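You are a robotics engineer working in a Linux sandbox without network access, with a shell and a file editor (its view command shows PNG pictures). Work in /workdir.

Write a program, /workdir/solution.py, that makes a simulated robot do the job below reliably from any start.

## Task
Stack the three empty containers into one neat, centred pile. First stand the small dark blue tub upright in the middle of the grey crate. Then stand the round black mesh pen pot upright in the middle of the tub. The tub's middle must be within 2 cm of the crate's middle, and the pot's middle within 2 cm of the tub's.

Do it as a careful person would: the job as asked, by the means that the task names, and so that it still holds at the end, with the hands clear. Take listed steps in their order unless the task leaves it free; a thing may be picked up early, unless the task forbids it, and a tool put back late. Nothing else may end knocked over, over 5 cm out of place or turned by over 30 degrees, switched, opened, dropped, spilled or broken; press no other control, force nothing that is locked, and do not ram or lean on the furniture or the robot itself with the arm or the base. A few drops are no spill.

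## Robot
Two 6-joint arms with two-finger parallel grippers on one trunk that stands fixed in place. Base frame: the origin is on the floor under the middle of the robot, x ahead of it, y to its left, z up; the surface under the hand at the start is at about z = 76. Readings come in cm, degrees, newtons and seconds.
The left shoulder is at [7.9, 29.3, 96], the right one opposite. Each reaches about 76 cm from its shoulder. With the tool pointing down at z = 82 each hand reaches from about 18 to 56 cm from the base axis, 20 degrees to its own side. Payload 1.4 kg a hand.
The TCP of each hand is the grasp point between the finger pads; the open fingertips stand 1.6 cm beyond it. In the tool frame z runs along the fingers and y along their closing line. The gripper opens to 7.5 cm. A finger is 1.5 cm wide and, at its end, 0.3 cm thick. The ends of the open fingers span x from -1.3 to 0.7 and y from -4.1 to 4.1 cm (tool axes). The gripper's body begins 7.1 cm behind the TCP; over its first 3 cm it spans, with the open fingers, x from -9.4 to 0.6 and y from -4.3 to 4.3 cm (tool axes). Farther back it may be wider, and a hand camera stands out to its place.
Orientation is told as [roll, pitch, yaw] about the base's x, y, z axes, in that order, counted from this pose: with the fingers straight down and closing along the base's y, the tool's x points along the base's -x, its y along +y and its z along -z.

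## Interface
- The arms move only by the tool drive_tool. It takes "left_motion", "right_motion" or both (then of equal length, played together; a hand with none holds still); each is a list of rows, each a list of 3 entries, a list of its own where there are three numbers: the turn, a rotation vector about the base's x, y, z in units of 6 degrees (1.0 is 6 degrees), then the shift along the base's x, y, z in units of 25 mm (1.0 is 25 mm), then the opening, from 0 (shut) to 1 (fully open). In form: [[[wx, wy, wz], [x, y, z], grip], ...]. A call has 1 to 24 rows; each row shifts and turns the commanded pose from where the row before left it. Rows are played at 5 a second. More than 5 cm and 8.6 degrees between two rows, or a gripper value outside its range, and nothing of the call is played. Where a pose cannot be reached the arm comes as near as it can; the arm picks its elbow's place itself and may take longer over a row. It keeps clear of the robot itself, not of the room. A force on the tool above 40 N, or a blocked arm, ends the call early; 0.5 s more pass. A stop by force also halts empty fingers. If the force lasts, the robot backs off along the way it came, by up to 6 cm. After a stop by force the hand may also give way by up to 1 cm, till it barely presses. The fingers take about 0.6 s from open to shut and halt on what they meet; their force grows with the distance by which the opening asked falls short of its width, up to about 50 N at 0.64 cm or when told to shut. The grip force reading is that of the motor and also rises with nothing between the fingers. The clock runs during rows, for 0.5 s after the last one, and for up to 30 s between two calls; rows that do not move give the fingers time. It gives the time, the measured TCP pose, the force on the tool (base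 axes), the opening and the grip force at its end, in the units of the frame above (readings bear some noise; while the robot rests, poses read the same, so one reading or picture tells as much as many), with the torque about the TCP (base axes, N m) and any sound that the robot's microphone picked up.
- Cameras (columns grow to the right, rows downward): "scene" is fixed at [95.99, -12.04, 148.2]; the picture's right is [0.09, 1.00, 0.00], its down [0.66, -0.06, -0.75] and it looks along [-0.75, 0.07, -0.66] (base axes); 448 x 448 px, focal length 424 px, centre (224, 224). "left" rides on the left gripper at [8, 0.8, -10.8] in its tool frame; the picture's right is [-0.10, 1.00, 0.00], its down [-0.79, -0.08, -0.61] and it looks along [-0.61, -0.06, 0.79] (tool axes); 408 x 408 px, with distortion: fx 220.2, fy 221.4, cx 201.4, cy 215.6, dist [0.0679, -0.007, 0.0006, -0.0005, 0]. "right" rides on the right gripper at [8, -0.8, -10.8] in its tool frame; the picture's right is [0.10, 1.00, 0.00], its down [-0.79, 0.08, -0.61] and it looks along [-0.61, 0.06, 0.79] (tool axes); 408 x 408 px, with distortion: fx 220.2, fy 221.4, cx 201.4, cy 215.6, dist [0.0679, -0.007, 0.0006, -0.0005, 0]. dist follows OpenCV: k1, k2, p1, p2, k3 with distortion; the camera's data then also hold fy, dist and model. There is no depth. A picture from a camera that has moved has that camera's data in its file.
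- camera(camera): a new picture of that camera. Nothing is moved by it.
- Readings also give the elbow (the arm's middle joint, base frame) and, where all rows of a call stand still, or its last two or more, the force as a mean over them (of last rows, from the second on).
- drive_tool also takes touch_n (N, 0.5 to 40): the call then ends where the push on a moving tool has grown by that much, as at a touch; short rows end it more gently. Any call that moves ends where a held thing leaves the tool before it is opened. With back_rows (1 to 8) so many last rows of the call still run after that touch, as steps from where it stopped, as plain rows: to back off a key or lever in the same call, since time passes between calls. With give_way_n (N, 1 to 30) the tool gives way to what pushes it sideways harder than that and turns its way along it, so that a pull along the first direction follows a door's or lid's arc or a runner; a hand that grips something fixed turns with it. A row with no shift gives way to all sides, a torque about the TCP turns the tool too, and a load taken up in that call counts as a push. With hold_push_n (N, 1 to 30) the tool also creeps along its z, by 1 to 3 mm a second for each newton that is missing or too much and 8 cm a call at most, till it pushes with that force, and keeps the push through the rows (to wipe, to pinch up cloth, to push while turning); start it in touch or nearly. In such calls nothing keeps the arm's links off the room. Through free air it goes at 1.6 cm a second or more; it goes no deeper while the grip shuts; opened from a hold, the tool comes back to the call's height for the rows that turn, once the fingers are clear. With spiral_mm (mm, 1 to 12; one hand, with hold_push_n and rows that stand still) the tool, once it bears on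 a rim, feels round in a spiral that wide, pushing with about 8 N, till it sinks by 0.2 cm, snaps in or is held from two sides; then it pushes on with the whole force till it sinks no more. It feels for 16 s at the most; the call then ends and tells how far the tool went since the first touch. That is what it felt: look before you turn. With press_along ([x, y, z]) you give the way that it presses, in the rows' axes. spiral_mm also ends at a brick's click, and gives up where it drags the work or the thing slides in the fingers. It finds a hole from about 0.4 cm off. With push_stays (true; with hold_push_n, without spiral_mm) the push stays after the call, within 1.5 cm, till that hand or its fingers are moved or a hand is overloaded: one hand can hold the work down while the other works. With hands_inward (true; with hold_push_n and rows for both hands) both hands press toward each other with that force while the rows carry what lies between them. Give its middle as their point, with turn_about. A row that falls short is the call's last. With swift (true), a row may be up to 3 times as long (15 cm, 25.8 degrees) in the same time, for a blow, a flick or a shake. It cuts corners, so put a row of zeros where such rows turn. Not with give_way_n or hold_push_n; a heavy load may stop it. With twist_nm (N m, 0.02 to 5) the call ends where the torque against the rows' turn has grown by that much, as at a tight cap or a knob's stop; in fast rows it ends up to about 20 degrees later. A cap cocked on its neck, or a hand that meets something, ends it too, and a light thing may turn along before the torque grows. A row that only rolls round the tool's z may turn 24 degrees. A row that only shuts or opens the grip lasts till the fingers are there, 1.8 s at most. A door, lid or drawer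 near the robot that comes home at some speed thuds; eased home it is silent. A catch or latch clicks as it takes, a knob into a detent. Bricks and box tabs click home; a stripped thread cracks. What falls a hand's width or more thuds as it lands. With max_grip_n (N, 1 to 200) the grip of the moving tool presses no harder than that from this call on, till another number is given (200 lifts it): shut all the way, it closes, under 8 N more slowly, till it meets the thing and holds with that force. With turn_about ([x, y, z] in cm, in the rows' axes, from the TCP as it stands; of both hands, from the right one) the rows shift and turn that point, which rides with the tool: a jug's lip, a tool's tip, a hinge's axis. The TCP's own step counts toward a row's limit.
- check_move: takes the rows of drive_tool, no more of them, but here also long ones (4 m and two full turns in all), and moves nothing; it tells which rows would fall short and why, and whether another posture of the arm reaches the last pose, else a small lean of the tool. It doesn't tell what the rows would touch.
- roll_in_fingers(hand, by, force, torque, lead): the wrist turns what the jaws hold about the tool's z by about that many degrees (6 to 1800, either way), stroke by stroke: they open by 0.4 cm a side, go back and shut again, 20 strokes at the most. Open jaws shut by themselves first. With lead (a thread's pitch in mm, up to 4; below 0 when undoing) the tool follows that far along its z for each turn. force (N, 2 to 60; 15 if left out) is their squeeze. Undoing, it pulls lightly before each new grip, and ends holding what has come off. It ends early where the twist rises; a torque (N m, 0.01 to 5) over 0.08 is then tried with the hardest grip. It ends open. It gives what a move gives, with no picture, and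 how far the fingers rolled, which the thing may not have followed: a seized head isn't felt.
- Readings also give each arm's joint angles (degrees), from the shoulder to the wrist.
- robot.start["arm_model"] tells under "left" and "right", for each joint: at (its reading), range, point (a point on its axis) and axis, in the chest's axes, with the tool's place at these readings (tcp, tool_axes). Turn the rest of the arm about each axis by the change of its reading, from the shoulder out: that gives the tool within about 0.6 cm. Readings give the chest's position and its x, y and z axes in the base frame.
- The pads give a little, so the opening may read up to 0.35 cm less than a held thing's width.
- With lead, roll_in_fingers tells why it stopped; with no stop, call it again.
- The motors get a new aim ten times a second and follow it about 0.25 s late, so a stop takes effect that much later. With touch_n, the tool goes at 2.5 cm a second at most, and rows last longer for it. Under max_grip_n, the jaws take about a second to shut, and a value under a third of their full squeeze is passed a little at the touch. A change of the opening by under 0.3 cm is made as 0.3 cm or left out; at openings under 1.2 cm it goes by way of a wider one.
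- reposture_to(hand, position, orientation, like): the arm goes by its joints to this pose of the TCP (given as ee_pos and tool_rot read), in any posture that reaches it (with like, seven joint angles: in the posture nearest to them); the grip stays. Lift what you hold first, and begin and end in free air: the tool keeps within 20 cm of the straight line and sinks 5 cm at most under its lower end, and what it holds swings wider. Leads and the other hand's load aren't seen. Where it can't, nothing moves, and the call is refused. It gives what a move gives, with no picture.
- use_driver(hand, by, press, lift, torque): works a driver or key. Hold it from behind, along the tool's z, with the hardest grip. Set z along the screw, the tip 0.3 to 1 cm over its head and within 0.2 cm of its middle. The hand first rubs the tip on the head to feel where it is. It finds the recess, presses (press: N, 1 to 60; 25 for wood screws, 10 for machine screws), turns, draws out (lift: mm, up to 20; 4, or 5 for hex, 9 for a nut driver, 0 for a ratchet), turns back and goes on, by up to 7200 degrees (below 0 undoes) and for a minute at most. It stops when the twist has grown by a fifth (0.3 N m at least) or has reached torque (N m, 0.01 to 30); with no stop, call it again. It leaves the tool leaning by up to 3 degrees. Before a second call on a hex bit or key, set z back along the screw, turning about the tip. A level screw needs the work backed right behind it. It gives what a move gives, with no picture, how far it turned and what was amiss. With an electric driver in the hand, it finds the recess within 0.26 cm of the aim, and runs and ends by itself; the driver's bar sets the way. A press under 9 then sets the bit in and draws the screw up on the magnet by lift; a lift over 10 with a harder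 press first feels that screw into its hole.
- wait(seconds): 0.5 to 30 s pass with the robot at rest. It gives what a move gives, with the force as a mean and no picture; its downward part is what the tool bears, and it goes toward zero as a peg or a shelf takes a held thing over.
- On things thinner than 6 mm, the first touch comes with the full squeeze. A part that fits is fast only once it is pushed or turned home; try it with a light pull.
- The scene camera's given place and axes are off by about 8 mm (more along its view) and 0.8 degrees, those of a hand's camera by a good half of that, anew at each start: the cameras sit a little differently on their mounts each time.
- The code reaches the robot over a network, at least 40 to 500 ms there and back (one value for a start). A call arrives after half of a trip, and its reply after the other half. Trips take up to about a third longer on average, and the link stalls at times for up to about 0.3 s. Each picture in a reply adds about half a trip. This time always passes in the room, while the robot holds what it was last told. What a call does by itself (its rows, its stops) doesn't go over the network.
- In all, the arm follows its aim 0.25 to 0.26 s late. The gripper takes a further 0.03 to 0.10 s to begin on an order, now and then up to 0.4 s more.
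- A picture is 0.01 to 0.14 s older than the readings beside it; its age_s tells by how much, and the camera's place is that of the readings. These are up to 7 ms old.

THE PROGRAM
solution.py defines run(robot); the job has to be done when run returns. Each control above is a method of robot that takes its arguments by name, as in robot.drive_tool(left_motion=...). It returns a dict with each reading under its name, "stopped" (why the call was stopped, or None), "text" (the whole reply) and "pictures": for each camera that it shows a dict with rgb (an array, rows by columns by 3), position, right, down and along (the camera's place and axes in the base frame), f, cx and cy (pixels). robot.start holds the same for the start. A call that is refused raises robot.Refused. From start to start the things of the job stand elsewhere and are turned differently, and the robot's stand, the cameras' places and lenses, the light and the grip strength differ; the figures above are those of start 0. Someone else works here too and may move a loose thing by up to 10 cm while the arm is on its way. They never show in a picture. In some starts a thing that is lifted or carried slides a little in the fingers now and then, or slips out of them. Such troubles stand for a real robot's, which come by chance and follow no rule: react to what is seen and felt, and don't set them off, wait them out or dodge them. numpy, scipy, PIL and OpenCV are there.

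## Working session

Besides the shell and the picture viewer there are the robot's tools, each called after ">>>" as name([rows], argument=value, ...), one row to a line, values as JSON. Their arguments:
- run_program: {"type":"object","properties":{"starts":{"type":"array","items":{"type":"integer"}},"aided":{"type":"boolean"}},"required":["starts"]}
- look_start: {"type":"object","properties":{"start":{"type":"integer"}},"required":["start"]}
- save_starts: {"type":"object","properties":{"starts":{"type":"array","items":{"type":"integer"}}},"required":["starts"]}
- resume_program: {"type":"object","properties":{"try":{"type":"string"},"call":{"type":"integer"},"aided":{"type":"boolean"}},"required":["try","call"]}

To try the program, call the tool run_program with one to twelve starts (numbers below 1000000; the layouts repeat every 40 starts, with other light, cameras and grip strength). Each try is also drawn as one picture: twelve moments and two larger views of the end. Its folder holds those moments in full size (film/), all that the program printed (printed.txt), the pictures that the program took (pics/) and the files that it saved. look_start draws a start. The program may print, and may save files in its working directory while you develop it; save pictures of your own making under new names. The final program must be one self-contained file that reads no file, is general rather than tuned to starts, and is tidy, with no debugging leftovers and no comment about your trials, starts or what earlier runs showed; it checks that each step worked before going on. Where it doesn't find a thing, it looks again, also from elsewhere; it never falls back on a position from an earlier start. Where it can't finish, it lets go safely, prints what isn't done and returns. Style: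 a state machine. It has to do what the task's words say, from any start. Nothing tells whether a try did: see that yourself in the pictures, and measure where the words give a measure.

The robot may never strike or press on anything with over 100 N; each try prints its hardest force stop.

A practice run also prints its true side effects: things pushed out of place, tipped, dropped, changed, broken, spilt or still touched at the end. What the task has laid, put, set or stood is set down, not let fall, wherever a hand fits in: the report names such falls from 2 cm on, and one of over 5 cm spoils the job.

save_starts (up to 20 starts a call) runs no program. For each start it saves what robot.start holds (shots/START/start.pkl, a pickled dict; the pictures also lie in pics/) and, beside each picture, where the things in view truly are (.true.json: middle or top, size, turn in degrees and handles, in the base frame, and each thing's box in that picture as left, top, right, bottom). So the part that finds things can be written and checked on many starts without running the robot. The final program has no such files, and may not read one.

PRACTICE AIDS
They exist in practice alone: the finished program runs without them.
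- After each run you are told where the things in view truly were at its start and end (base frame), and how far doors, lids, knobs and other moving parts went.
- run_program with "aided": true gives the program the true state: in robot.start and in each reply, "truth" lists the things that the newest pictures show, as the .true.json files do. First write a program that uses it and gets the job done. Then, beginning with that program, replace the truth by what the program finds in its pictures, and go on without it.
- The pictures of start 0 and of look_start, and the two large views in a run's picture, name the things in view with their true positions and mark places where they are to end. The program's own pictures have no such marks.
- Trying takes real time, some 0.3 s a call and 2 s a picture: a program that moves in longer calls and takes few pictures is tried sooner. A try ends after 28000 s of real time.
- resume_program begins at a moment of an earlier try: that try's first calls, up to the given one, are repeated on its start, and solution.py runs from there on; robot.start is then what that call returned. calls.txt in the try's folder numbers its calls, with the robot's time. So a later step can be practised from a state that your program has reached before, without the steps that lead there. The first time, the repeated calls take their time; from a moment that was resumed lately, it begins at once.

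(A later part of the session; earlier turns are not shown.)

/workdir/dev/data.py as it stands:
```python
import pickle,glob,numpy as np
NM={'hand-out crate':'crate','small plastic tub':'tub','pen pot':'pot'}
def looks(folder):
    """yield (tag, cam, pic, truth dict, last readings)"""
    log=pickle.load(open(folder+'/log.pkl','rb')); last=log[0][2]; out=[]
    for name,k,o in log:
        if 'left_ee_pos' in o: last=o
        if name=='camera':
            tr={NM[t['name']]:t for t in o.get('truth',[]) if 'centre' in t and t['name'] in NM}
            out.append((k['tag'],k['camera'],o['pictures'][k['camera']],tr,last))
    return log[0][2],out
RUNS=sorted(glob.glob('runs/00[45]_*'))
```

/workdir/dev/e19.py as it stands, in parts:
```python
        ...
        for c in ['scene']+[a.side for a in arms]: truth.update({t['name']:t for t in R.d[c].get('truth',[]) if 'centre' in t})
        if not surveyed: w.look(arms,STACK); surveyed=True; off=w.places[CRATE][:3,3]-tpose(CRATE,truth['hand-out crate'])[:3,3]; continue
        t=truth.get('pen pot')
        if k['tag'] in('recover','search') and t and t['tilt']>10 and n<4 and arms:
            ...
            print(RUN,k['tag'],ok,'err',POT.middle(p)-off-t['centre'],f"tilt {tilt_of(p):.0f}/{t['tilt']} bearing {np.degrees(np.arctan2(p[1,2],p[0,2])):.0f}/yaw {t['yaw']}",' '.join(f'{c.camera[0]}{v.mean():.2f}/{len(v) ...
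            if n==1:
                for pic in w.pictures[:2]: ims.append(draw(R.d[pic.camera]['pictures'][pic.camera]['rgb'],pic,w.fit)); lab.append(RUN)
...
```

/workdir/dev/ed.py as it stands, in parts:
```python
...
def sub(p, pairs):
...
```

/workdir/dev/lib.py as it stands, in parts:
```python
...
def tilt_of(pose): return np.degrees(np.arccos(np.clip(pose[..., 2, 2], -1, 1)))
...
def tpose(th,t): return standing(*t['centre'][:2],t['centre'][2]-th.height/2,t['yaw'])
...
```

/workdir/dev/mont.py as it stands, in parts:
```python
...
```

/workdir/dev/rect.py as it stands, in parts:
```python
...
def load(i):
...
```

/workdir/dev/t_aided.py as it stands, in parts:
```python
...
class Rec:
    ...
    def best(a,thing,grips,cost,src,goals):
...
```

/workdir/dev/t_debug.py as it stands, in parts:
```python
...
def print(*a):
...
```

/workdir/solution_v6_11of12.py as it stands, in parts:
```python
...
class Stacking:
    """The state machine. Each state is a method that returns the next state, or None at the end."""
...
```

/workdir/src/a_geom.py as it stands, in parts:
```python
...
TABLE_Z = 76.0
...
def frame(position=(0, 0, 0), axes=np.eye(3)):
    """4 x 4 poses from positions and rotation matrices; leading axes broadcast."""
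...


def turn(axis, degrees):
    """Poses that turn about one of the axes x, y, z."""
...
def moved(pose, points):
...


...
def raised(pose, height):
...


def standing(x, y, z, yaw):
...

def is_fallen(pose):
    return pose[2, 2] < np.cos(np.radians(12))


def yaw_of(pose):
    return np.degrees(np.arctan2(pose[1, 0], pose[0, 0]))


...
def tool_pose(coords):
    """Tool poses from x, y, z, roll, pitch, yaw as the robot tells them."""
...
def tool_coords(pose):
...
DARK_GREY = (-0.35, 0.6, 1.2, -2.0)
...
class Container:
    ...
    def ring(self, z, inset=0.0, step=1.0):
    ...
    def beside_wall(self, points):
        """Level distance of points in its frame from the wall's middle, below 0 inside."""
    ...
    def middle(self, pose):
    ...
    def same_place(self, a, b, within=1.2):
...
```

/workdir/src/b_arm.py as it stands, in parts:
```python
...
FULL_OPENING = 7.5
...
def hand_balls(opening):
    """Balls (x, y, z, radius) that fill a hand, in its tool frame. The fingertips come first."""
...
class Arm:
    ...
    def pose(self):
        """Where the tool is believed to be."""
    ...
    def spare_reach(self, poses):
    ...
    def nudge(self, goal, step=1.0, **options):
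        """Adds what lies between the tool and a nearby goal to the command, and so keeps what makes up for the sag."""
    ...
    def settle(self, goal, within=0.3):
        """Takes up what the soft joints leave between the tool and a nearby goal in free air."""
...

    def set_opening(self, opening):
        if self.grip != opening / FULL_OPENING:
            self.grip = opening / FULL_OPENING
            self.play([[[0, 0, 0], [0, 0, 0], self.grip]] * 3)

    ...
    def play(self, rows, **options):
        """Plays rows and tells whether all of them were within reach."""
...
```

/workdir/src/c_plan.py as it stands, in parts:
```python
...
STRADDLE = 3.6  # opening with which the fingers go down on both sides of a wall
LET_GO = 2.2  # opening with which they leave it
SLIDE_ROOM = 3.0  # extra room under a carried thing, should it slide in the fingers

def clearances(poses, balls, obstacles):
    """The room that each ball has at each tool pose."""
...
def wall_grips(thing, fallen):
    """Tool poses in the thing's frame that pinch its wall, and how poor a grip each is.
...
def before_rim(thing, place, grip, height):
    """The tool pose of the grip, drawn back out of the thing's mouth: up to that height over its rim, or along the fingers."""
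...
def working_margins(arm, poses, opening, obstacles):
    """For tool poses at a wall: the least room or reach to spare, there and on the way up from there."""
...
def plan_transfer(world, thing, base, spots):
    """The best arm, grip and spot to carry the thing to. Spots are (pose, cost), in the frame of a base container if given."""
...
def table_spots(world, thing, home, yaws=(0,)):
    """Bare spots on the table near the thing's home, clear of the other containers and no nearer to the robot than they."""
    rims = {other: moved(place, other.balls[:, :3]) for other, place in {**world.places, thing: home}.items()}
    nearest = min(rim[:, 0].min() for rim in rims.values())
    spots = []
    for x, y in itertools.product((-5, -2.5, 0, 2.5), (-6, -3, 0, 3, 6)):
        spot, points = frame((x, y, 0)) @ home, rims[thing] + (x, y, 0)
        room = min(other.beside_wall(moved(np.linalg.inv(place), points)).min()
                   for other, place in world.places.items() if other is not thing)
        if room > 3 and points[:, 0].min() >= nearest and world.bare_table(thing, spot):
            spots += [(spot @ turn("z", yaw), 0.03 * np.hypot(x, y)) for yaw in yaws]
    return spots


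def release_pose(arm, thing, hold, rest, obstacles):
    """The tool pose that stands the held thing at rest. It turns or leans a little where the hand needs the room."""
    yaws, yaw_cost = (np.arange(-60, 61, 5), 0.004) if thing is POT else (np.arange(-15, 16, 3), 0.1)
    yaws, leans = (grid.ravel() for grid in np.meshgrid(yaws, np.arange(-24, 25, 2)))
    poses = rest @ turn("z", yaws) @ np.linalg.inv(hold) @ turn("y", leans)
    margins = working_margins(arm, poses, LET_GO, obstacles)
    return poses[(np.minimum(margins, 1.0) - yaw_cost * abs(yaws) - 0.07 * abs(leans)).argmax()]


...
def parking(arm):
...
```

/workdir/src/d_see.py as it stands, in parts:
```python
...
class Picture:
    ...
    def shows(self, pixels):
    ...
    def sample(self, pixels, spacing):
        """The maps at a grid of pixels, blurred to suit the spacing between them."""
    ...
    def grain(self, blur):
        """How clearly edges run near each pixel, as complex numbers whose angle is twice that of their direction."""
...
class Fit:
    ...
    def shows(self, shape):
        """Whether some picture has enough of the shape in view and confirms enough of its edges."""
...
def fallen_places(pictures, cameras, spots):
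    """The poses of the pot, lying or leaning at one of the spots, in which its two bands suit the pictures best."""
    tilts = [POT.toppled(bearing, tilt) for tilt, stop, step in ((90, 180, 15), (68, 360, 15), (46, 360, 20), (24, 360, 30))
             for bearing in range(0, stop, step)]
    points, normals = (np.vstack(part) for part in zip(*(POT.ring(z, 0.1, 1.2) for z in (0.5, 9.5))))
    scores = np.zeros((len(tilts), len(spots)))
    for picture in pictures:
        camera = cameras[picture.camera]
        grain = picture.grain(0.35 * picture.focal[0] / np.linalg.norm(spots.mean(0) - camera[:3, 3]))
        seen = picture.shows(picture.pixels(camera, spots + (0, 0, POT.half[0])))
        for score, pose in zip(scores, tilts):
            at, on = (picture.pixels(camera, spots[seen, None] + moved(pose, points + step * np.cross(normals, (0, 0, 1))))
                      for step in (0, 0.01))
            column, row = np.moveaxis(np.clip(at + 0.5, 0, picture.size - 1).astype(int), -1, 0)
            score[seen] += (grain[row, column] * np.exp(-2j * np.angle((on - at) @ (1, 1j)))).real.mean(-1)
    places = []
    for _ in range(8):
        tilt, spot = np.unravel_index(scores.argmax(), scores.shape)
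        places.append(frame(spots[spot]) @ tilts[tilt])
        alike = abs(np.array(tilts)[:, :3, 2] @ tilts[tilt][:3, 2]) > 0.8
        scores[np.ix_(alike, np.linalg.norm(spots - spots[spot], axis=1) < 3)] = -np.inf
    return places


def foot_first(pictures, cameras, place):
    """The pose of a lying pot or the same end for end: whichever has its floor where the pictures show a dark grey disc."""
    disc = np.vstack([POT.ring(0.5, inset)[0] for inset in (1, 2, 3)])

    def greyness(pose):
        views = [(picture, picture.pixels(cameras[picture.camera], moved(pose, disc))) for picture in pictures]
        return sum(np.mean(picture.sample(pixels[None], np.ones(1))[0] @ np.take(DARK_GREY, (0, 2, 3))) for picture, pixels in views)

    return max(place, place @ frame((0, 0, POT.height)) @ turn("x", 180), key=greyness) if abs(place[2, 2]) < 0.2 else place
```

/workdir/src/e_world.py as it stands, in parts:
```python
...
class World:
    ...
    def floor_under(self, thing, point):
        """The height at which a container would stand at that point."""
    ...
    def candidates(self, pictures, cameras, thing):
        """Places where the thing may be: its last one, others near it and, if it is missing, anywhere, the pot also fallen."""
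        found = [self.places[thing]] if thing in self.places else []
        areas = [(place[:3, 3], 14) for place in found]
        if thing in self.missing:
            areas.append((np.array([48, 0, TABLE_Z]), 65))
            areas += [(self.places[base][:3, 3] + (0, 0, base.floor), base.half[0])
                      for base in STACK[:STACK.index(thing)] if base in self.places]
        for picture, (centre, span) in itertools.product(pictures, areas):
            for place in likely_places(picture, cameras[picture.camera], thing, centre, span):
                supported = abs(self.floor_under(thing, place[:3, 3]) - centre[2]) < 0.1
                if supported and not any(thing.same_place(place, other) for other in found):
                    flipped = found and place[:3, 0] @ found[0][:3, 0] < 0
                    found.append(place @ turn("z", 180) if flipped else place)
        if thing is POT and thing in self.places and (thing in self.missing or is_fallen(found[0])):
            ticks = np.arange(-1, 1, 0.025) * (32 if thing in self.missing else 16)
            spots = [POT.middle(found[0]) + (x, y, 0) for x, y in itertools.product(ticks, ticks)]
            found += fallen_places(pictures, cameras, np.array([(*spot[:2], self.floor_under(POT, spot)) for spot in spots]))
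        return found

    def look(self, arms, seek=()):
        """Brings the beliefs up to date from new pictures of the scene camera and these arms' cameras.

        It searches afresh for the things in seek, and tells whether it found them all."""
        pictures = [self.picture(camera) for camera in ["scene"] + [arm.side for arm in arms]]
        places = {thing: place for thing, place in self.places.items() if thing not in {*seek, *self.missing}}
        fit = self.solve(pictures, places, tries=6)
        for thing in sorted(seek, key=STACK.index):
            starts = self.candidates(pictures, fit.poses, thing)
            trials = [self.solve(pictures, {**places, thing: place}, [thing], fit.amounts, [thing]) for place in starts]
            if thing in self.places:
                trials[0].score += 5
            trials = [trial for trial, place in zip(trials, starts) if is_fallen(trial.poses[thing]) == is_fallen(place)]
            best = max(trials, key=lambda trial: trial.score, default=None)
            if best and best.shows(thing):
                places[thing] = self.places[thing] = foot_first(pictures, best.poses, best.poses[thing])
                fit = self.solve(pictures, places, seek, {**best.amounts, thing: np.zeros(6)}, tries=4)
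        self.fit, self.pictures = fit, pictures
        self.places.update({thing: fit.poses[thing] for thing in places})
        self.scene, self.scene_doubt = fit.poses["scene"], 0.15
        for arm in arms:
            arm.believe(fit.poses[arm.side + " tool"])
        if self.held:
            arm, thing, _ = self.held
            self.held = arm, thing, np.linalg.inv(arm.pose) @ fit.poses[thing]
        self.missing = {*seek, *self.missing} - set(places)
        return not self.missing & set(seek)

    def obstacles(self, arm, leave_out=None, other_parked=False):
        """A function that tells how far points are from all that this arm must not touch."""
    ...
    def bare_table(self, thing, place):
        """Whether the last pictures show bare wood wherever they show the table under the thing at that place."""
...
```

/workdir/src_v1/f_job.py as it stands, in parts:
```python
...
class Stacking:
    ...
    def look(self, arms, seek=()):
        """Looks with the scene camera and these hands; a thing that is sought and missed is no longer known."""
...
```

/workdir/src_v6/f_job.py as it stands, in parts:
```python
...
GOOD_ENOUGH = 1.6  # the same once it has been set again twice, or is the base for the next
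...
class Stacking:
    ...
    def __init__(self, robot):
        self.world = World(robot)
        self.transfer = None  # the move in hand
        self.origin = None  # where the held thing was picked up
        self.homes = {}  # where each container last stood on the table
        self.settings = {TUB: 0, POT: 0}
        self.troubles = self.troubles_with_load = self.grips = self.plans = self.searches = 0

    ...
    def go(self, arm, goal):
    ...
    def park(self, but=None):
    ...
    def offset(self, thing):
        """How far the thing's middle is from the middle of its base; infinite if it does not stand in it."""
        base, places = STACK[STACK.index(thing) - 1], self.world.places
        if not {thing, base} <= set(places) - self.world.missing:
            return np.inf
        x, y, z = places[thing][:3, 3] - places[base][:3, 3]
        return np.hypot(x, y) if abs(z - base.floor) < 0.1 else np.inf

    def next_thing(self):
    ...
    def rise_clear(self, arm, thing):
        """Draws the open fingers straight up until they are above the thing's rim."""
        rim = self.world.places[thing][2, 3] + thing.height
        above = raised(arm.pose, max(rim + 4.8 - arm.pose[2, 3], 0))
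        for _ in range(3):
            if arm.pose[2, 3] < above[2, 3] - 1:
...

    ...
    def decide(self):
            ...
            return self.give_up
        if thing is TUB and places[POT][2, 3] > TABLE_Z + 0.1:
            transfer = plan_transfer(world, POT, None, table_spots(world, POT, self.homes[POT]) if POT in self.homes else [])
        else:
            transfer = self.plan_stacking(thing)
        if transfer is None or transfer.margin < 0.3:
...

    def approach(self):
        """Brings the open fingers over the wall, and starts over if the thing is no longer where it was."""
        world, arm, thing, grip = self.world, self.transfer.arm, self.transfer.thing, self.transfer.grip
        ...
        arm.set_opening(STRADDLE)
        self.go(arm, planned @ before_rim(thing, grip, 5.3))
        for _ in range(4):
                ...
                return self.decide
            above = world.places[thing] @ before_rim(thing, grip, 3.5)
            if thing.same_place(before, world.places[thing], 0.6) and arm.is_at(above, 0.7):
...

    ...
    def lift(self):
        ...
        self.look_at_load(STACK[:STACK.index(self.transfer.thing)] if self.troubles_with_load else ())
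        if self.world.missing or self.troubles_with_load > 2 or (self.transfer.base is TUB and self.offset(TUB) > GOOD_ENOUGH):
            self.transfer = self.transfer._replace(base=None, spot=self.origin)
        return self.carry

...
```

```bash
cd /workdir && export OMP_NUM_THREADS=1 OPENBLAS_NUM_THREADS=1 && cat > dev/e20.py <<'EOF'
from lib import *
class Fake:
    def __init__(s,st): s.start=st
st=pickle.load(open('shots/0/start.pkl','rb')); rng=np.random.default_rng(int(sys.argv[1])); mode=sys.argv[2]
def lying(x,y,z,yaw): return standing(x,y,z+4.05,yaw)@turn('y',90)@frame((0,0,-4.9))
N=int(sys.argv[3]); OP=float(sys.argv[4])
grips,costs=wall_grips(POT,True)
camera_room = clearances(grips, hand_balls(STRADDLE)[-6:], POT.distance).min(-1) + 1
for n in range(N):
    x,y=rng.choice([42,42,47,47,47,52,52,57]),rng.choice([-7,-7,-7,-2,-2,3,3,8,-12])
    J=Stacking(Fake(st)); w=J.world; w.missing=set()
    for a in w.arms.values(): a.read=parking(a)
    home=standing(x-9,y-30,76,0); w.places={CRATE:standing(x,y,76,90),TUB:standing(x,y,77.2,90)}; w.bare_table=lambda *a:True
    while True:
        yaw=rng.uniform(-180,180)
        if mode=='table': p=lying(x-9+rng.normal()*9,y-30+rng.normal()*7,76,yaw); pts=moved(p,POT.balls[:,:3]); good=CRATE.beside_wall(moved(np.linalg.inv(w.places[CRATE]),pts)).min()>.5 and pts[:,0].min()>18
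        else: p=lying(x+rng.uniform(-2,2),y+rng.uniform(-6,6),77.5,yaw); pts=moved(p,POT.balls[:,:3]); good=TUB.beside_wall(moved(np.linalg.inv(w.places[TUB]),pts)).max()<-.1
        if good: break
    w.places[POT]=p; c=POT.middle(p); out=[]
    for arm in w.arms.values():
        ob=w.obstacles(arm,leave_out=POT,other_parked=True)
        m=np.minimum.reduce([working_margins(arm,p@grips,OP,ob),camera_room,working_margins(arm,before_rim(POT,p,grips,5),OP,ob)]); b=m.argmax()
        out.append(f'{arm.side[0]} {m[b]:5.1f} tilt {180-tilt_of(grips[b]):3.0f} {tool_coords(p@grips[b])[2:].round().astype(int)} reach {arm.spare_reach(p@grips[b]):.1f}')
    print(f'{x} {y:3d} pot {c[0]-x:4.1f} {c[1]-y:5.1f} yaw {yaw:4.0f} |',' | '.join(out),flush=True)
EOF
python dev/e20.py 0 tub 20 3.0; python dev/e20.py 0 table 16 3.0
```

```text
52   3 pot -1.0   4.7 yaw  -87 | l  -0.6 tilt  70 [ 84  42  15 -74] reach -0.1 | r  -0.5 tilt  40 [ 81 -15  49 -99] reach -0.1
42  -7 pot -0.3   3.8 yaw  -76 | l  -8.0 tilt  70 [ 79  52  13 -61] reach -5.9 | r  -0.1 tilt  70 [ 84  52  13 -61] reach 7.3
52   3 pot  1.4  -4.3 yaw   88 | l  -0.6 tilt  65 [ 84 -43  19  71] reach 4.5 | r  -1.3 tilt  70 [ 79 -52  13  72] reach -1.2
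47   3 pot -0.9  -3.7 yaw   81 | l   0.0 tilt  70 [ 84 -42  15  68] reach 5.5 | r  -2.6 tilt  70 [ 78 -62  10  64] reach -0.9
57   8 pot  1.3   1.0 yaw  -94 | l  -0.6 tilt  60 [ 79  44  23 -74] reach -0.4 | r  -0.0 tilt  65 [ 82  22  23 -85] reach -0.0
57  -2 pot  1.0   1.7 yaw  -96 | l  -0.7 tilt  60 [ 85  81   5 -67] reach -0.7 | r  -0.3 tilt  70 [ 81  11  20 -93] reach 0.5
42   3 pot -1.4   2.5 yaw  -87 | l  -0.4 tilt  70 [ 84  42  15 -74] reach 4.1 | r   0.2 tilt  70 [ 82  11  20 -83] reach 0.2
52   8 pot  0.4  -3.7 yaw  104 | l  -0.1 tilt  60 [ 80  12  29 110] reach -0.1 | r  -0.5 tilt  60 [ 78 -63  14  77] reach -0.5
47  -7 pot -0.1  -3.8 yaw -176 | l  -0.4 tilt  55 [ 81 -12  34 177] reach -0.1 | r  -1.4 tilt  10 [ 78 -78 -49  79] reach -0.5
57 -12 pot  0.0  -3.8 yaw   98 | l  -0.2 tilt  55 [ 79 -55  22  70] reach -0.1 | r  -0.4 tilt  60 [ 84 -44  23  78] reach 2.8
57  -7 pot -1.4  -3.6 yaw  -87 | l  -7.6 tilt  70 [ 85  90   0 -67] reach -7.6 | r  -0.5 tilt  15 [ 80  66  57 -25] reach -0.5
42  -2 pot -0.1   2.5 yaw   92 | l  -0.5 tilt  65 [81  0 25 92] reach -0.1 | r  -1.5 tilt  70 [ 84 -42  15  79] reach -0.3
47  -7 pot  0.7   1.9 yaw   80 | l  -0.2 tilt  15 [ 81 -55 -65 -48] reach -0.0 | r  -1.8 tilt  70 [ 78 -81   3  60] reach -1.4
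52   3 pot  0.1  -0.4 yaw   84 | l  -1.2 tilt  65 [81  0 25 84] reach -0.0 | r  -4.2 tilt  70 [ 85 -81   3  64] reach -1.7
47  -7 pot -1.5  -3.0 yaw   92 | l  -0.4 tilt  65 [ 84 -43  19  76] reach -0.3 | r   0.3 tilt  70 [ 83 -32  17  82] reach 4.4
47   8 pot -0.8  -1.0 yaw  -92 | l  -1.8 tilt  65 [ 78  81   4 -68] reach -0.0 | r  -0.2 tilt  60 [ 79  44  23 -72] reach -0.2
47 -12 pot  0.3   3.5 yaw -101 | l  -1.5 tilt  70 [ 78  62  10 -83] reach -0.2 | r  -0.1 tilt  70 [  82  -21   19 -108] reach 2.0
57  -7 pot  0.9  -0.3 yaw  -92 | l  -4.5 tilt  70 [ 85  90   0 -72] reach -4.5 | r  -1.5 tilt  10 [  83  -45   76 -136] reach -1.5
47  -7 pot -0.2   4.2 yaw  -99 | l  -1.0 tilt  70 [ 84  52  13 -83] reach 0.3 | r  -0.0 tilt  70 [  82  -21   19 -106] reach -0.0
52   3 pot  1.0  -0.8 yaw  -81 | l  -1.6 tilt  70 [ 85  81   3 -62] reach -0.3 | r  -1.6 tilt  10 [ 81  45 -76  54] reach -1.3
52   3 pot -3.2 -29.3 yaw  -83 | l -29.1 tilt  70 [ 77  52  13 -67] reach -27.5 | r   3.0 tilt  70 [ 80  11  20 -79] reach 5.9
42   8 pot -15.6 -33.8 yaw   83 | l  -0.6 tilt  50 [ 77 -66  19  47] reach -0.1 | r  -0.2 tilt  70 [ 78 -32  17  72] reach 4.3
42  -2 pot  0.4 -30.9 yaw  -72 | l -38.0 tilt  70 [ 78  32  17 -62] reach -35.4 | r   3.0 tilt  70 [ 80  11  20 -68] reach 6.8
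42  -7 pot -15.7 -36.5 yaw  -42 | l -32.8 tilt  70 [ 77 -62  10 -59] reach -31.3 | r   1.5 tilt  70 [ 79  11  20 -38] reach 8.9
47   3 pot -18.1 -31.5 yaw   54 | l  -0.6 tilt  15 [  79    0  -75 -126] reach -0.6 | r  -1.1 tilt  70 [ 77 -62  10  37] reach 5.5
57  -7 pot -7.1 -27.5 yaw   80 | l  -0.5 tilt  70 [ 77 -52  13  64] reach -0.5 | r  -0.7 tilt  40 [ 77 -77  15  31] reach -0.2
47  -2 pot -6.6 -32.2 yaw  -58 | l -39.9 tilt  70 [ 79 -11  20 -62] reach -36.9 | r   3.0 tilt  70 [ 81  21  19 -51] reach 7.4
47  -7 pot -19.9 -30.0 yaw  103 | l  -0.4 tilt  20 [ 81 -68 -46 -16] reach 7.0 | r   2.9 tilt  55 [ 81  24  33 117] reach 2.9
42  -7 pot -5.4 -27.0 yaw  -59 | l -37.7 tilt  70 [ 79 -11  20 -63] reach -34.8 | r   3.0 tilt  65 [ 81  22  23 -50] reach 9.5
57   8 pot -15.0 -33.1 yaw  -97 | l -19.0 tilt  70 [ 83  71   7 -78] reach -17.2 | r   3.0 tilt  70 [ 80  11  20 -93] reach 12.1
57  -7 pot -13.5 -27.7 yaw -147 | l  -4.7 tilt  70 [  84   90    0 -127] reach -4.7 | r   1.4 tilt  50 [ 83 -57  24 180] reach 1.4
57   3 pot  9.0 -28.7 yaw   93 | l  -3.2 tilt  70 [ 84 -81   3  73] reach -3.2 | r  -0.7 tilt  45 [ 77 -50  33  60] reach -0.7
42   8 pot  6.2 -32.0 yaw  154 | l  -0.1 tilt  30 [ 84 -95  -9  94] reach 2.2 | r  -0.6 tilt  10 [ 81  73 -59 -97] reach -0.3
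42   8 pot -15.6 -28.3 yaw  173 | l  -0.1 tilt  15 [ 80  55 -65 -59] reach -0.1 | r  -0.7 tilt  35 [  77  102  -16 -133] reach -0.7
47 -12 pot -14.3 -39.4 yaw  140 | l  -6.7 tilt  55 [ 84  82   6 175] reach -6.7 | r  -0.5 tilt  70 [ 76 -90   0 120] reach -0.5
47  -7 pot -0.1 -31.2 yaw  109 | l  -1.1 tilt  35 [ 83 -72  24  58] reach -1.1 | r  -0.8 tilt  20 [  76   79  -28 -139] reach -0.8
```

```bash
cd /workdir && export OMP_NUM_THREADS=1 OPENBLAS_NUM_THREADS=1 PYTHONPATH=dev && cat dev/ed.py && python - <<'EOF'
from ed import sub
sub('src/d_see.py',[
("""    points, normals = (np.vstack(part) for part in zip(*(POT.ring(z, 0.1, 1.2) for z in (0.5, 9.5))))
""","""    points, normals = (np.vstack(part) for part in zip(*(POT.ring(z, 0.1, 1.2) for z in (0.5, 9.5))))
"""),
("""            score[seen] += (grain[row, column] * np.exp(-2j * np.angle((on - at) @ (1, 1j)))).real.mean(-1)
""","""            directions = np.exp(-2j * np.angle((on - at) @ (1, 1j)))
            bends = directions - directions.mean(-1, keepdims=True)  # a band seen edge-on is no better than any line
            score[seen] += (grain[row, column] * bends).real.mean(-1)
"""),
])
sub('src/e_world.py',[
("""            found += fallen_places(pictures, cameras, np.array([(*spot[:2], self.floor_under(POT, spot)) for spot in spots]))
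""","""            spots = [(*spot[:2], self.floor_under(POT, spot)) for spot in spots]
            spots += [(x, y, z + TUB.height - 2) for x, y, z in spots if z > TABLE_Z]  # wedged on the tub's rim
            found += fallen_places(pictures, cameras, np.array(spots))
"""),
])
sub('dev/e19.py',[("off=w.places[CRATE][:3,3]-tpose(CRATE,truth['hand-out crate'])[:3,3]; continue","off=np.zeros(3); continue"),
("t=truth.get('pen pot')","t=truth.get('pen pot')")])
EOF
grep -c . runs/019_start224/dbg.txt; for r in 224 226 227 232 233 235; do echo $r; cat runs/019_start$r/printed.txt | cut -c1-150; done
timeout 550 python dev/e19.py /tmp/f2.png 017_start203 017_start210 017_start201 017_start205
```

```text
import os; os.chdir('/workdir')
def sub(p, pairs):
    s=open(p).read()
    for a,b in pairs:
        assert s.count(a)==1,(p,a,s.count(a))
        s=s.replace(a,b)
    open(p,'w').write(s)
728
224
DROP pot [51.4, -37.8, 102.1]
carry: the held thing left the tool (harness)
Traceback (most recent call last):
  File "solution.py", line 1278, in run
    try: _run(R)
         ~~~~^^^
  File "solution.py", line 1217, in run
    Stacking(robot).run()
    ~~~~~~~~~~~~~~~~~~~^^
  File "solution.py", line 927, in run
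    state = state()
  File "solution.py", line 1272, in g
    J[0] = self; R.tag = name; print(f' == {name} t{R.t} cpu{time.process_time()-T0:.0f}'); nxt = fn(self)
                                                                                                  ~~^^^^^^
  File "solution.py", line 1209, in give_up
    self.world.look([], STACK)
    ~~~~~~~~~~~~~~~^^^^^^^^^^^
  File "solution.py", line 1257, in look2
    a = w.arms[cams[-1]]
        ~~~~~~^^^^^^^^^^
KeyError: 'scene'

Traceback (most recent call last):
  File "solution.py", line 1313, in run
    try: _run2(robot)
         ~~~~~^^^^^^^
  File "solution.py", line 1278, in run
    try: _run(R)
         ~~~~^^^
  File "solution.py", line 1217, in run
    Stacking(robot).run()
    ~~~~~~~~~~~~~~~~~~~^^
  File "solution.py", line 927, in run
    state = state()
  File "solution.py", line 1272, in g
    J[0] = self; R.tag = name; print(f' == {name} t{R.t} cpu{time.process_time()-T0:.0f}'); nxt = fn(self)
                                                                                                  ~~^^^^^^
  File "solution.py", line 1209, in give_up
    self.world.look([], STACK)
    ~~~~~~~~~~~~~~~^^^^^^^^^^^
  File "solution.py", line 1257, in look2
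    a = w.arms[cams[-1]]
        ~~~~~~^^^^^^^^^^
KeyError: 'scene'
226
DROP pot [42.1, -27.9, 99.3]
carry: the held thing left the tool (harness)
approach: no clear way for the left arm
approach: no clear way for the left arm
approach: no clear way for the left arm
approach: no clear way for the left arm
approach: no clear way for the left arm
approach: no clear way for the left arm
approach: no clear way for the left arm
Traceback (most recent call last):
  File "solution.py", line 1278, in run
    try: _run(R)
         ~~~~^^^
  File "solution.py", line 1217, in run
    Stacking(robot).run()
    ~~~~~~~~~~~~~~~~~~~^^
  File "solution.py", line 927, in run
    state = state()
  File "solution.py", line 1272, in g
    J[0] = self; R.tag = name; print(f' == {name} t{R.t} cpu{time.process_time()-T0:.0f}'); nxt = fn(self)
                                                                                                  ~~^^^^^^
  File "solution.py", line 1209, in give_up
    self.world.look([], STACK)
    ~~~~~~~~~~~~~~~^^^^^^^^^^^
  File "solution.py", line 1257, in look2
    a = w.arms[cams[-1]]
        ~~~~~~^^^^^^^^^^
KeyError: 'scene'

Traceback (most recent call last):
  File "solution.py", line 1313, in run
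    try: _run2(robot)
         ~~~~~^^^^^^^
  File "solution.py", line 1278, in run
    try: _run(R)
         ~~~~^^^
  File "solution.py", line 1217, in run
    Stacking(robot).run()
    ~~~~~~~~~~~~~~~~~~~^^
  File "solution.py", line 927, in run
    state = state()
  File "solution.py", line 1272, in g
    J[0] = self; R.tag = name; print(f' == {name} t{R.t} cpu{time.process_time()-T0:.0f}'); nxt = fn(self)
                                                                                                  ~~^^^^^^
  File "solution.py", line 1209, in give_up
    self.world.look([], STACK)
    ~~~~~~~~~~~~~~~^^^^^^^^^^^
  File "solution.py", line 1257, in look2
    a = w.arms[cams[-1]]
        ~~~~~~^^^^^^^^^^
KeyError: 'scene'
227
DROP pot [48.9, -0.8, 88.0]
carry: the held thing left the tool (harness)
Done: the tub is 0.5 cm off the crate's middle, the pot 0.6 cm off the tub's.
232
DROP pot [40.7, -39.1, 98.5]
carry: the held thing left the tool (harness)
Done: the tub is 0.2 cm off the crate's middle, the pot 0.4 cm off the tub's.
233
DROP pot [53.1, -12.3, 97.8]
carry: the held thing left the tool (harness)
Done: the tub is 0.5 cm off the crate's middle, the pot 0.4 cm off the tub's.
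235
DROP pot [37.7, -6.2, 93.2]
carry: the held thing left the tool (harness)
Done: the tub is 0.1 cm off the crate's middle, the pot 0.2 cm off the tub's.Traceback (most recent call last):
  File "/workdir/dev/e19.py", line 1, in <module>
    from lib import *
  File "/workdir/dev/lib.py", line 2, in <module>
    exec(''.join(open(f).read() for f in sorted(glob.glob('src/*.py'))))
    ~~~~^^^^^^^^^^^^^^^^^^^^^^^^^^^^^^^^^^^^^^^^^^^^^^^^^^^^^^^^^^^^^^^^
  File "<string>", line 12, in <module>
ModuleNotFoundError: No module named 'cv2'
```

```bash
cd /workdir && export OMP_NUM_THREADS=1 OPENBLAS_NUM_THREADS=1 && echo $PYTHONPATH && (timeout 560 python dev/e19.py /tmp/f2.png 017_start203 017_start210 017_start201 017_start205 > /tmp/o1 2>&1 & timeout 560 python dev/e19.py /tmp/f3.png 019_start224 019_start226 > /tmp/o2 2>&1; wait; cat /tmp/o1 /tmp/o2)
```

```text
017_start203 recover True err [ 0.13 -0.20  0.11] tilt 90/90 bearing -2/yaw -92.0 s0.73/150 r0.65/154 17s
017_start210 recover False err [ 2.42  5.75 -0.60] tilt 0/90 bearing 0/yaw -6.0  18s
017_start201 recover True err [ 0.23  0.07 -0.04] tilt 23/24 bearing -89/yaw -105.0 s0.62/198 r0.52/198 20s
017_start205 recover True err [ 0.49 -0.00 -0.06] tilt 16/16 bearing -98/yaw -83.0 s0.57/198 r0.52/198 18s
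019_start224 recover True err [ 0.36 -0.16  0.08] tilt 90/90 bearing 4/yaw 95.0 s0.52/198 r0.46/84 17s
019_start224 search True err [2.49 0.54 1.38] tilt 26/90 bearing 59/yaw 95.0 s0.72/198 15s
019_start224 search True err [1.96 0.36 1.03] tilt 26/90 bearing 60/yaw 95.0 s0.73/198 11s
019_start224 search True err [2.39 0.52 1.31] tilt 26/90 bearing 59/yaw 95.0 s0.72/198 13s
019_start226 recover False err [2.42 5.75 0.90] tilt 0/90 bearing 0/yaw -121.0  13s
019_start226 search False err [ 1.32 -3.66  0.90] tilt 0/90 bearing 0/yaw -121.0  13s
019_start226 recover False err [ 14.29 -17.89   0.90] tilt 0/90 bearing 0/yaw -121.0  12s
019_start226 recover False err [-4.56 -1.22  0.90] tilt 0/90 bearing 0/yaw -121.0  13s
```

View /tmp/f3.png

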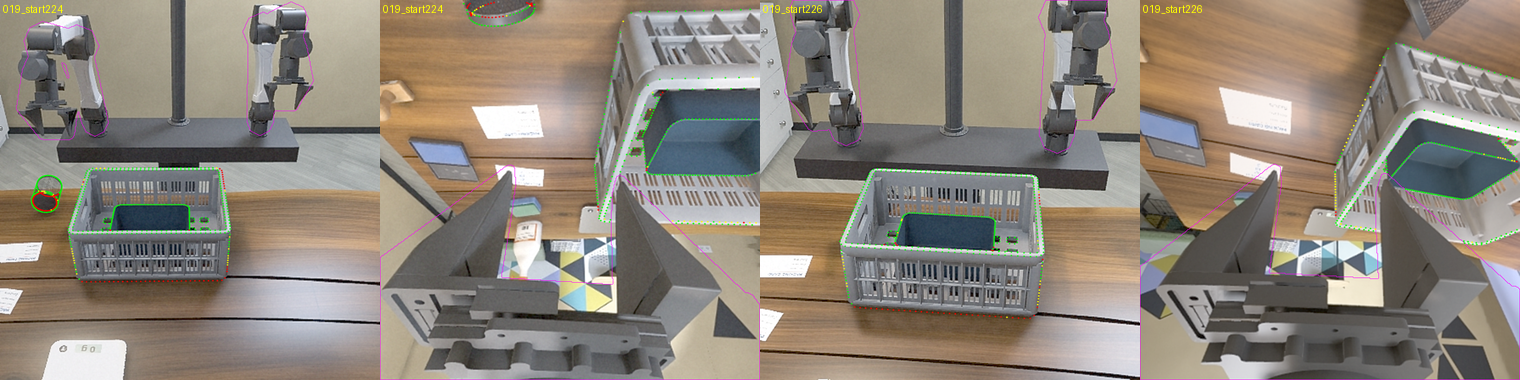

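```bash
cd /workdir && export OMP_NUM_THREADS=1 OPENBLAS_NUM_THREADS=1 && PYTHONPATH=dev python - <<'EOF'
from ed import sub
sub('src/d_see.py',[
("""    disc = np.vstack([POT.ring(0.5, inset)[0] for inset in (1, 2, 3)])

    def greyness(pose):
        views = [(picture, picture.pixels(cameras[picture.camera], moved(pose, disc))) for picture in pictures]
        return sum(np.mean(picture.sample(pixels[None], np.ones(1))[0] @ np.take(DARK_GREY, (0, 2, 3))) for picture, pixels in views)

    return max(place, place @ frame((0, 0, POT.height)) @ turn("x", 180), key=greyness) if abs(place[2, 2]) < 0.2 else place
""","""    ends = np.array([place, place @ frame((0, 0, POT.height)) @ turn("x", 180)])
    discs, greyness = moved(ends, np.vstack([POT.ring(0.5, inset)[0] for inset in (1, 2, 3)])), np.zeros(2)
    for picture in pictures:
        pixels = picture.pixels(cameras[picture.camera], discs)
        if is_lying(place) and picture.shows(pixels).all():
            greyness += picture.sample(pixels, np.ones(1)).mean(1) @ np.take(DARK_GREY, (0, 2, 3))
    return ends[greyness.argmax()]
"""),
])
sub('src/a_geom.py',[
("""def is_fallen(pose):
    return pose[2, 2] < np.cos(np.radians(12))
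""","""def is_fallen(pose):
    return pose[2, 2] < np.cos(np.radians(10))


def is_lying(pose):
    return pose[2, 2] < np.cos(np.radians(80))
"""),
])
sub('src/e_world.py',[
("""                places[thing] = self.places[thing] = foot_first(pictures, best.poses, best.poses[thing])
""","""                places[thing] = self.places[thing] = foot_first(pictures, best.poses, best.poses[thing])
"""),
])
EOF
sed -i 's/if n==1:/if n==1 or len(sys.argv)==3:/' dev/e19.py
(timeout 560 python dev/e19.py /tmp/f2.png 017_start203 017_start210  > /tmp/o1 2>&1 & timeout 560 python dev/e19.py /tmp/f3.png 019_start224 > /tmp/o2 2>&1; wait; cat /tmp/o1 /tmp/o2); python dev/e18.py 1 table 14
```

```text
017_start203 recover True err [ 0.13 -0.20  0.11] tilt 90/90 bearing -2/yaw -92.0 s0.73/150 r0.65/154 19s
017_start210 recover False err [ 2.42  5.75 -0.60] tilt 0/90 bearing 0/yaw -6.0  19s
019_start224 recover True err [ 0.42 -0.17  0.00] tilt 88/90 bearing -176/yaw 95.0 s0.75/198 r0.75/31 18s
019_start224 search True err [2.49 0.54 1.38] tilt 26/90 bearing 59/yaw 95.0 s0.72/198 15s
019_start224 search True err [1.96 0.37 1.03] tilt 26/90 bearing 60/yaw 95.0 s0.73/198 14s
019_start224 search True err [2.40 0.52 1.32] tilt 26/90 bearing 59/yaw 95.0 s0.72/198 15s
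47  -2 pot 41 -41 yaw  162 l margin -1.2 tilt 60 depth 0.9 pick [  84   90    0 -168] drop [  0 -60 -30] 0s
42  -7 pot 28 -33 yaw  -28 r margin 2.6 tilt 70 depth 0.4 pick [ 80   0  20 -28] drop [  0 -70  30] 0s
52  -2 pot 43 -28 yaw -170 r margin -1.4 tilt 65 depth 0.6 pick [ 84 -81   4 165] drop [  0 -65  70] 0s
52  -7 pot 39 -33 yaw  104 r margin 0.8 tilt 55 depth 1.1 pick [ 78 -24  33  90] drop [  0 -55  70] 0s
57  -7 pot 41 -39 yaw  -35 r margin -6.6 tilt 70 depth 0.4 pick [ 81  21  19 -28] drop [  0 -70 -10] 0s
42   3 pot 35 -25 yaw  -80 r margin 2.6 tilt 45 depth 1.7 pick [ 83  59  27 -43] drop [  0 -45  80] 0s
47  -7 pot 44 -41 yaw  150 r margin -0.5 tilt 20 depth 1.0 pick [ 76 -74 -37  35] drop [  0  20 -10] 0s
52  -2 pot 44 -41 yaw -158 r margin 0.6 tilt 55 depth 1.1 pick [ 83 -55  22 174] drop [  0 -55  70] 0s
42   3 pot 24 -28 yaw  -86 r margin 3.0 tilt 50 depth 1.4 pick [ 81  25  37 -70] drop [  0 -50  80] 0s
52  -2 pot 38 -28 yaw   91 l margin -0.1 tilt 65 depth 0.6 pick [ 84 -90   0  66] drop [  0 -65 -60] 0s
42   3 pot 41 -35 yaw -111 r margin 2.6 tilt 45 depth 1.7 pick [ 83  68  21 -70] drop [  0 -45  90] 0s
52   8 pot 32 -24 yaw  136 r margin 2.7 tilt 65 depth 0.6 pick [ 81  32  21 149] drop [  0 -65  90] 0s
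57  -7 pot 39 -45 yaw   52 r margin 0.8 tilt 70 depth 0.4 pick [80  0 20 52] drop [  0 -70  60] 0s
57  -7 pot 41 -32 yaw  142 r margin -0.0 tilt 65 depth 0.6 pick [ 78  22  23 151] drop [  0 -65  50] 0s
8 of 14
```

```bash
cd /workdir && export OMP_NUM_THREADS=1 OPENBLAS_NUM_THREADS=1 && PYTHONPATH=dev python - <<'EOF'
from ed import sub
sub('src/b_arm.py',[
("""    def set_opening(self, opening):
""","""    def drag(self, goal):
        \"\"\"Presses lightly on what is under the fingers, takes it along to the goal and lifts off it.\"\"\"
        press = {"hold_push_n": 4, "press_along": [0, 0, -1]}
        try:
            self.play([[[0, 0, 0], [0, 0, 0], self.grip]] * 8, **press)
            for _ in range(2):
                self.nudge(raised(goal, self.pose[2, 3] - goal[2, 3]), step=0.8, **press)
        finally:
            self.play([[[0, 0, 0], [0, 0, 1], self.grip]] * 4)
            self.command = self.read

    def set_opening(self, opening):
"""),
])
sub('src/c_plan.py',[
("""        if room > 3 and points[:, 0].min() >= nearest and world.bare_table(thing, spot):
""","""        if room > 3 and points[:, 0].min() >= nearest and (x == y == 0 or world.bare_table(thing, spot)):
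"""),
("""def release_pose(arm, thing, hold, rest, obstacles):
""","""def plan_drag(world, spots):
    \"\"\"The arm, and the first and last pose of its open fingers astride the lying pot's body, for dragging the pot
    round on the table so that it can be stood on one of the spots. None if no way is clear.\"\"\"
    place, shares = world.places[POT], np.linspace(0, 1, 8)
    middle, bearing = POT.middle(place), np.degrees(np.arctan2(place[1, 2], place[0, 2]))
    goals = [middle] + [np.r_[spot[:2, 3], middle[2]] for spot, _ in spots[::len(spots) // 4 + 1]]
    best, to_beat = None, -np.inf
    for goal, swing in itertools.product(goals, range(-90, 91, 30)):
        motions = frame(middle + shares[:, None] * (goal - middle)) @ turn("z", shares * swing) @ frame(-middle)
        world.places[POT] = motions[-1] @ place
        merit = plan_transfer(world, POT, None, spots).merit - 0.004 * abs(swing) - 0.02 * np.linalg.norm(goal - middle)
        world.places[POT] = place
        for arm, lean, facing in itertools.product(world.arms.values(), (0, 10, 20, 30), (0, 180)):
            obstacles = world.obstacles(arm, leave_out=POT, other_parked=True)
            poses = motions @ tool_pose([*(middle + (0, 0, SADDLE)), 0, -lean, bearing + facing])
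            points = moved(motions @ place, POT.balls[:, :3]) * (1, 1, 0) + (0, 0, middle[2])
            margin = min(working_margins(arm, poses, FULL_OPENING, obstacles).min(), obstacles(points).min() + 1, 1.5)
            if margin > 0.3 and merit + margin - 0.01 * lean > to_beat:
                best, to_beat = (arm, poses[0], poses[-1]), merit + margin - 0.01 * lean
    return best


def release_pose(arm, thing, hold, rest, obstacles):
"""),
("""SLIDE_ROOM = 3.0""","""SADDLE = 3.0  # height of the TCP over the lying pot's middle when the open fingers rest on its sides
SLIDE_ROOM = 3.0"""),
])
sub('src/f_job.py',[
("""        return np.hypot(x, y) if abs(z - base.floor) < 0.1 else np.inf
""","""        return np.hypot(x, y) if abs(z - base.floor) < 0.1 and not is_fallen(places[thing]) else np.inf
"""),
("""        \"\"\"Draws the open fingers straight up until they are above the thing's rim.\"\"\"
        rim = self.world.places[thing][2, 3] + thing.height
        above = raised(arm.pose, max(rim + 4.8 - arm.pose[2, 3], 0))
""","""        \"\"\"Draws the open fingers out until they are above the thing's rim.\"\"\"
        place = self.world.places[thing]
        above = before_rim(thing, place, np.linalg.inv(place) @ arm.pose, 4.8)
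"""),
("""        if thing is TUB and places[POT][2, 3] > TABLE_Z + 0.1:
            transfer = plan_transfer(world, POT, None, table_spots(world, POT, self.homes[POT]) if POT in self.homes else [])
        else:
""","""        if is_fallen(places[POT]) or (thing is TUB and places[POT][2, 3] > TABLE_Z + 0.1):
            spots = table_spots(world, POT, self.homes[POT], range(0, 360, 30)) if POT in self.homes else []
            transfer = plan_transfer(world, POT, None, spots)
            if transfer and transfer.margin < 1 and is_lying(places[POT]) and places[POT][2, 3] < TABLE_Z + 4.7:
                self.dragging = plan_drag(world, spots)
                if self.dragging:
                    return self.drag
        else:
"""),
("""    def approach(self):
""","""    def drag(self):
        \"\"\"Drags the lying pot round, under the open fingers, to where its wall can be pinched.\"\"\"
        world, (arm, first, last) = self.world, self.dragging
        planned = world.places[POT]
        self.park(but=arm)
        arm.set_opening(FULL_OPENING)
        self.go(arm, raised(first, 6))
        if world.look([arm], [POT]) and POT.same_place(planned, world.places[POT]):
            self.grips += 1
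            first = frame(POT.middle(world.places[POT]) - POT.middle(planned)) @ first
            arm.settle(raised(first, 3))
            arm.nudge(raised(first, 0.8), step=0.5)
            world.places[POT] = last @ np.linalg.inv(first) @ world.places[POT]
            arm.drag(last)
            world.look([arm], [POT])
        return self.decide

    def approach(self):
"""),
("self.go(arm, planned @ before_rim(thing, grip, 5.3))","self.go(arm, before_rim(thing, planned, grip, 5.3))"),
("above = world.places[thing] @ before_rim(thing, grip, 3.5)","above = before_rim(thing, world.places[thing], grip, 3.5)"),
("""        if self.world.missing or self.troubles_with_load > 2 or (self.transfer.base is TUB and self.offset(TUB) > GOOD_ENOUGH):
            self.transfer = self.transfer._replace(base=None, spot=self.origin)
""","""        base_moved = self.world.missing or (self.transfer.base is TUB and self.offset(TUB) > GOOD_ENOUGH)
        if self.transfer.base and (base_moved or self.troubles_with_load > 2):
            self.transfer = self.transfer._replace(base=None, spot=self.origin)
"""),
("""        self.origin = None  # where""","""        self.dragging = None  # the drag in hand
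        self.origin = None  # where"""),
])
EOF
cat > dev/e21.py <<'EOF'
from lib import *
class Fake:
    def __init__(s,st): s.start=st
st=pickle.load(open('shots/0/start.pkl','rb')); rng=np.random.default_rng(int(sys.argv[1]))
def lying(x,y,z,yaw): return standing(x,y,z+4.05,yaw)@turn('y',90)@frame((0,0,-4.9))
ok=0;N=int(sys.argv[2])
for n in range(N):
    x,y=rng.choice([42,42,47,47,47,52,52,57]),rng.choice([-7,-7,-7,-2,-2,3,3,8,-12])
    J=Stacking(Fake(st)); w=J.world; w.missing=set()
    for a in w.arms.values(): a.read=parking(a)
    home=standing(x-9,y-30,76,0); w.places={CRATE:standing(x,y,76,90),TUB:standing(x,y,77.2,90)}; w.bare_table=lambda *a:True
    while True:
        yaw=rng.normal()*70
        p=lying(x-3+rng.normal()*9,y-30+rng.normal()*6,76,yaw); pts=moved(p,POT.balls[:,:3]); good=CRATE.beside_wall(moved(np.linalg.inv(w.places[CRATE]),pts)).min()>.5 and pts[:,0].min()>18
        if good: break
    w.places[POT]=p; s=f'{x} {y:3d}'; t0=time.time()
    for k in range(3):
        p=w.places[POT]; c=POT.middle(p); spots=table_spots(w,POT,home,range(0,360,30)); t=plan_transfer(w,POT,None,spots)
        s+=f' | pot {c[0]:.0f} {c[1]:.0f} b {np.degrees(np.arctan2(p[1,2],p[0,2])):.0f} {t.arm.side[0]} m {t.margin:.1f} tilt {180-tilt_of(t.grip):.0f}'
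        if t.margin>=1: break
        d=plan_drag(w,spots)
        if not d: s+=' nodrag'; break
        s+=f' drag lean {180-tilt_of(d[1]):.0f}'; w.places[POT]=d[2]@np.linalg.inv(d[1])@p
    ok+=t.margin>=.3; print(s,tool_coords(t.spot@t.grip)[3:].round().astype(int),f'{time.time()-t0:.0f}s',flush=True)
print(ok,'of',N)
EOF
(timeout 500 python dev/e21.py 1 14 >/tmp/o1 2>&1 & timeout 500 python dev/e21.py 2 14 > /tmp/o2 2>&1; wait; cat /tmp/o1 /tmp/o2)
```

```text
47  -2 | pot 47 -40 b 58 r m -1.5 tilt 70 drag lean 0 | pot 38 -38 b 118 r m 1.9 tilt 70 [  0 -70  60] 13s
42  -7 | pot 34 -34 b 31 l m -0.2 tilt 65 nodrag [  0 -65 -50] 13s
52  -2 | pot 49 -29 b 21 l m -7.1 tilt 70 nodrag [  0 -70 -60] 12s
52  -7 | pot 45 -33 b -11 r m -6.9 tilt 70 drag lean 0 | pot 45 -37 b -71 r m 3.0 tilt 55 [  0 -55  30] 8s
57  -7 | pot 47 -39 b -20 r m -8.8 tilt 70 drag lean 0 | pot 47 -39 b -80 r m 3.0 tilt 50 [  0 -50  20] 8s
42   3 | pot 41 -26 b -30 r m 1.1 tilt 70 [  0 -70  70] 0s
47  -7 | pot 50 -40 b 45 r m -1.8 tilt 60 drag lean 0 | pot 38 -43 b 15 r m 0.9 tilt 70 drag lean 0 | pot 38 -43 b -75 r m 2.9 tilt 60 [  0 -60  50] 14s
52  -2 | pot 50 -39 b 12 r m -8.3 tilt 70 drag lean 0 | pot 50 -39 b -78 r m 3.0 tilt 55 [  0 -55  60] 7s
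42   3 | pot 30 -28 b -5 r m 1.6 tilt 70 [  0 -70  70] 0s
52  -2 | pot 44 -28 b 2 r m -7.0 tilt 70 drag lean 30 | pot 45 -38 b -58 r m 3.0 tilt 70 [  0 -70  50] 12s
42   3 | pot 32 -23 b 22 l m -0.1 tilt 65 nodrag [  0 -65 -20] 11s
47  -7 | pot 33 -39 b -1 r m 0.1 tilt 70 drag lean 0 | pot 33 -39 b -91 r m 2.6 tilt 45 [  0 -45  50] 12s
57  -7 | pot 45 -44 b 19 r m -3.4 tilt 70 drag lean 0 | pot 45 -44 b -71 r m 3.0 tilt 65 [  0 -65  30] 7s
57  -7 | pot 47 -32 b -21 r m -6.3 tilt 70 nodrag [  0 -70 -10] 8s
10 of 14
52  -7 | pot 45 -52 b -37 r m -11.8 tilt 70 drag lean 0 | pot 45 -52 b -127 r m 2.8 tilt 45 [  0 -45  30] 8s
47   3 | pot 41 -32 b -22 r m -6.8 tilt 70 drag lean 0 | pot 41 -32 b -82 r m 2.6 tilt 45 [  0 -45  80] 7s
57  -2 | pot 59 -36 b -7 r m -20.6 tilt 70 drag lean 20 | pot 50 -38 b -97 r m 2.6 tilt 45 [  0 -45  20] 7s
47  -2 | pot 52 -31 b -62 r m 3.0 tilt 60 [  0 -60  60] 0s
52 -12 | pot 34 -52 b 144 r m -1.8 tilt 65 drag lean 0 | pot 34 -52 b -126 r m 2.9 tilt 50 [  0 -50  40] 8s
47  -7 | pot 46 -35 b 51 r m -0.9 tilt 70 drag lean 30 | pot 38 -43 b 21 r m 2.4 tilt 70 [  0 -70  30] 7s
47  -2 | pot 34 -35 b 61 r m -1.1 tilt 70 drag lean 0 | pot 38 -38 b 31 r m 2.5 tilt 70 [  0 -70  40] 10s
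47 -12 | pot 37 -48 b 126 r m -1.0 tilt 15 drag lean 0 | pot 40 -48 b -144 r m 3.0 tilt 50 [  0 -50  40] 11s
42   3 | pot 36 -32 b 19 r m -0.8 tilt 70 drag lean 0 | pot 36 -32 b -71 r m 3.0 tilt 50 [  0 -50  80] 11s
57  -7 | pot 52 -38 b -14 r m -14.3 tilt 70 drag lean 10 | pot 50 -43 b -104 r m 2.6 tilt 45 [  0 -45  20] 13s
52   8 | pot 35 -37 b -75 r m 3.0 tilt 55 [  0 -55  50] 0s
47   3 | pot 58 -27 b 5 l m -18.0 tilt 70 drag lean 20 | pot 40 -33 b -55 r m 3.0 tilt 65 [  0 -65  70] 13s
42   3 | pot 38 -35 b 33 r m 1.8 tilt 70 [  0 -70  70] 0s
47  -7 | pot 47 -35 b 124 r m -0.3 tilt 15 nodrag [  0  15 -30] 10s
13 of 14
```

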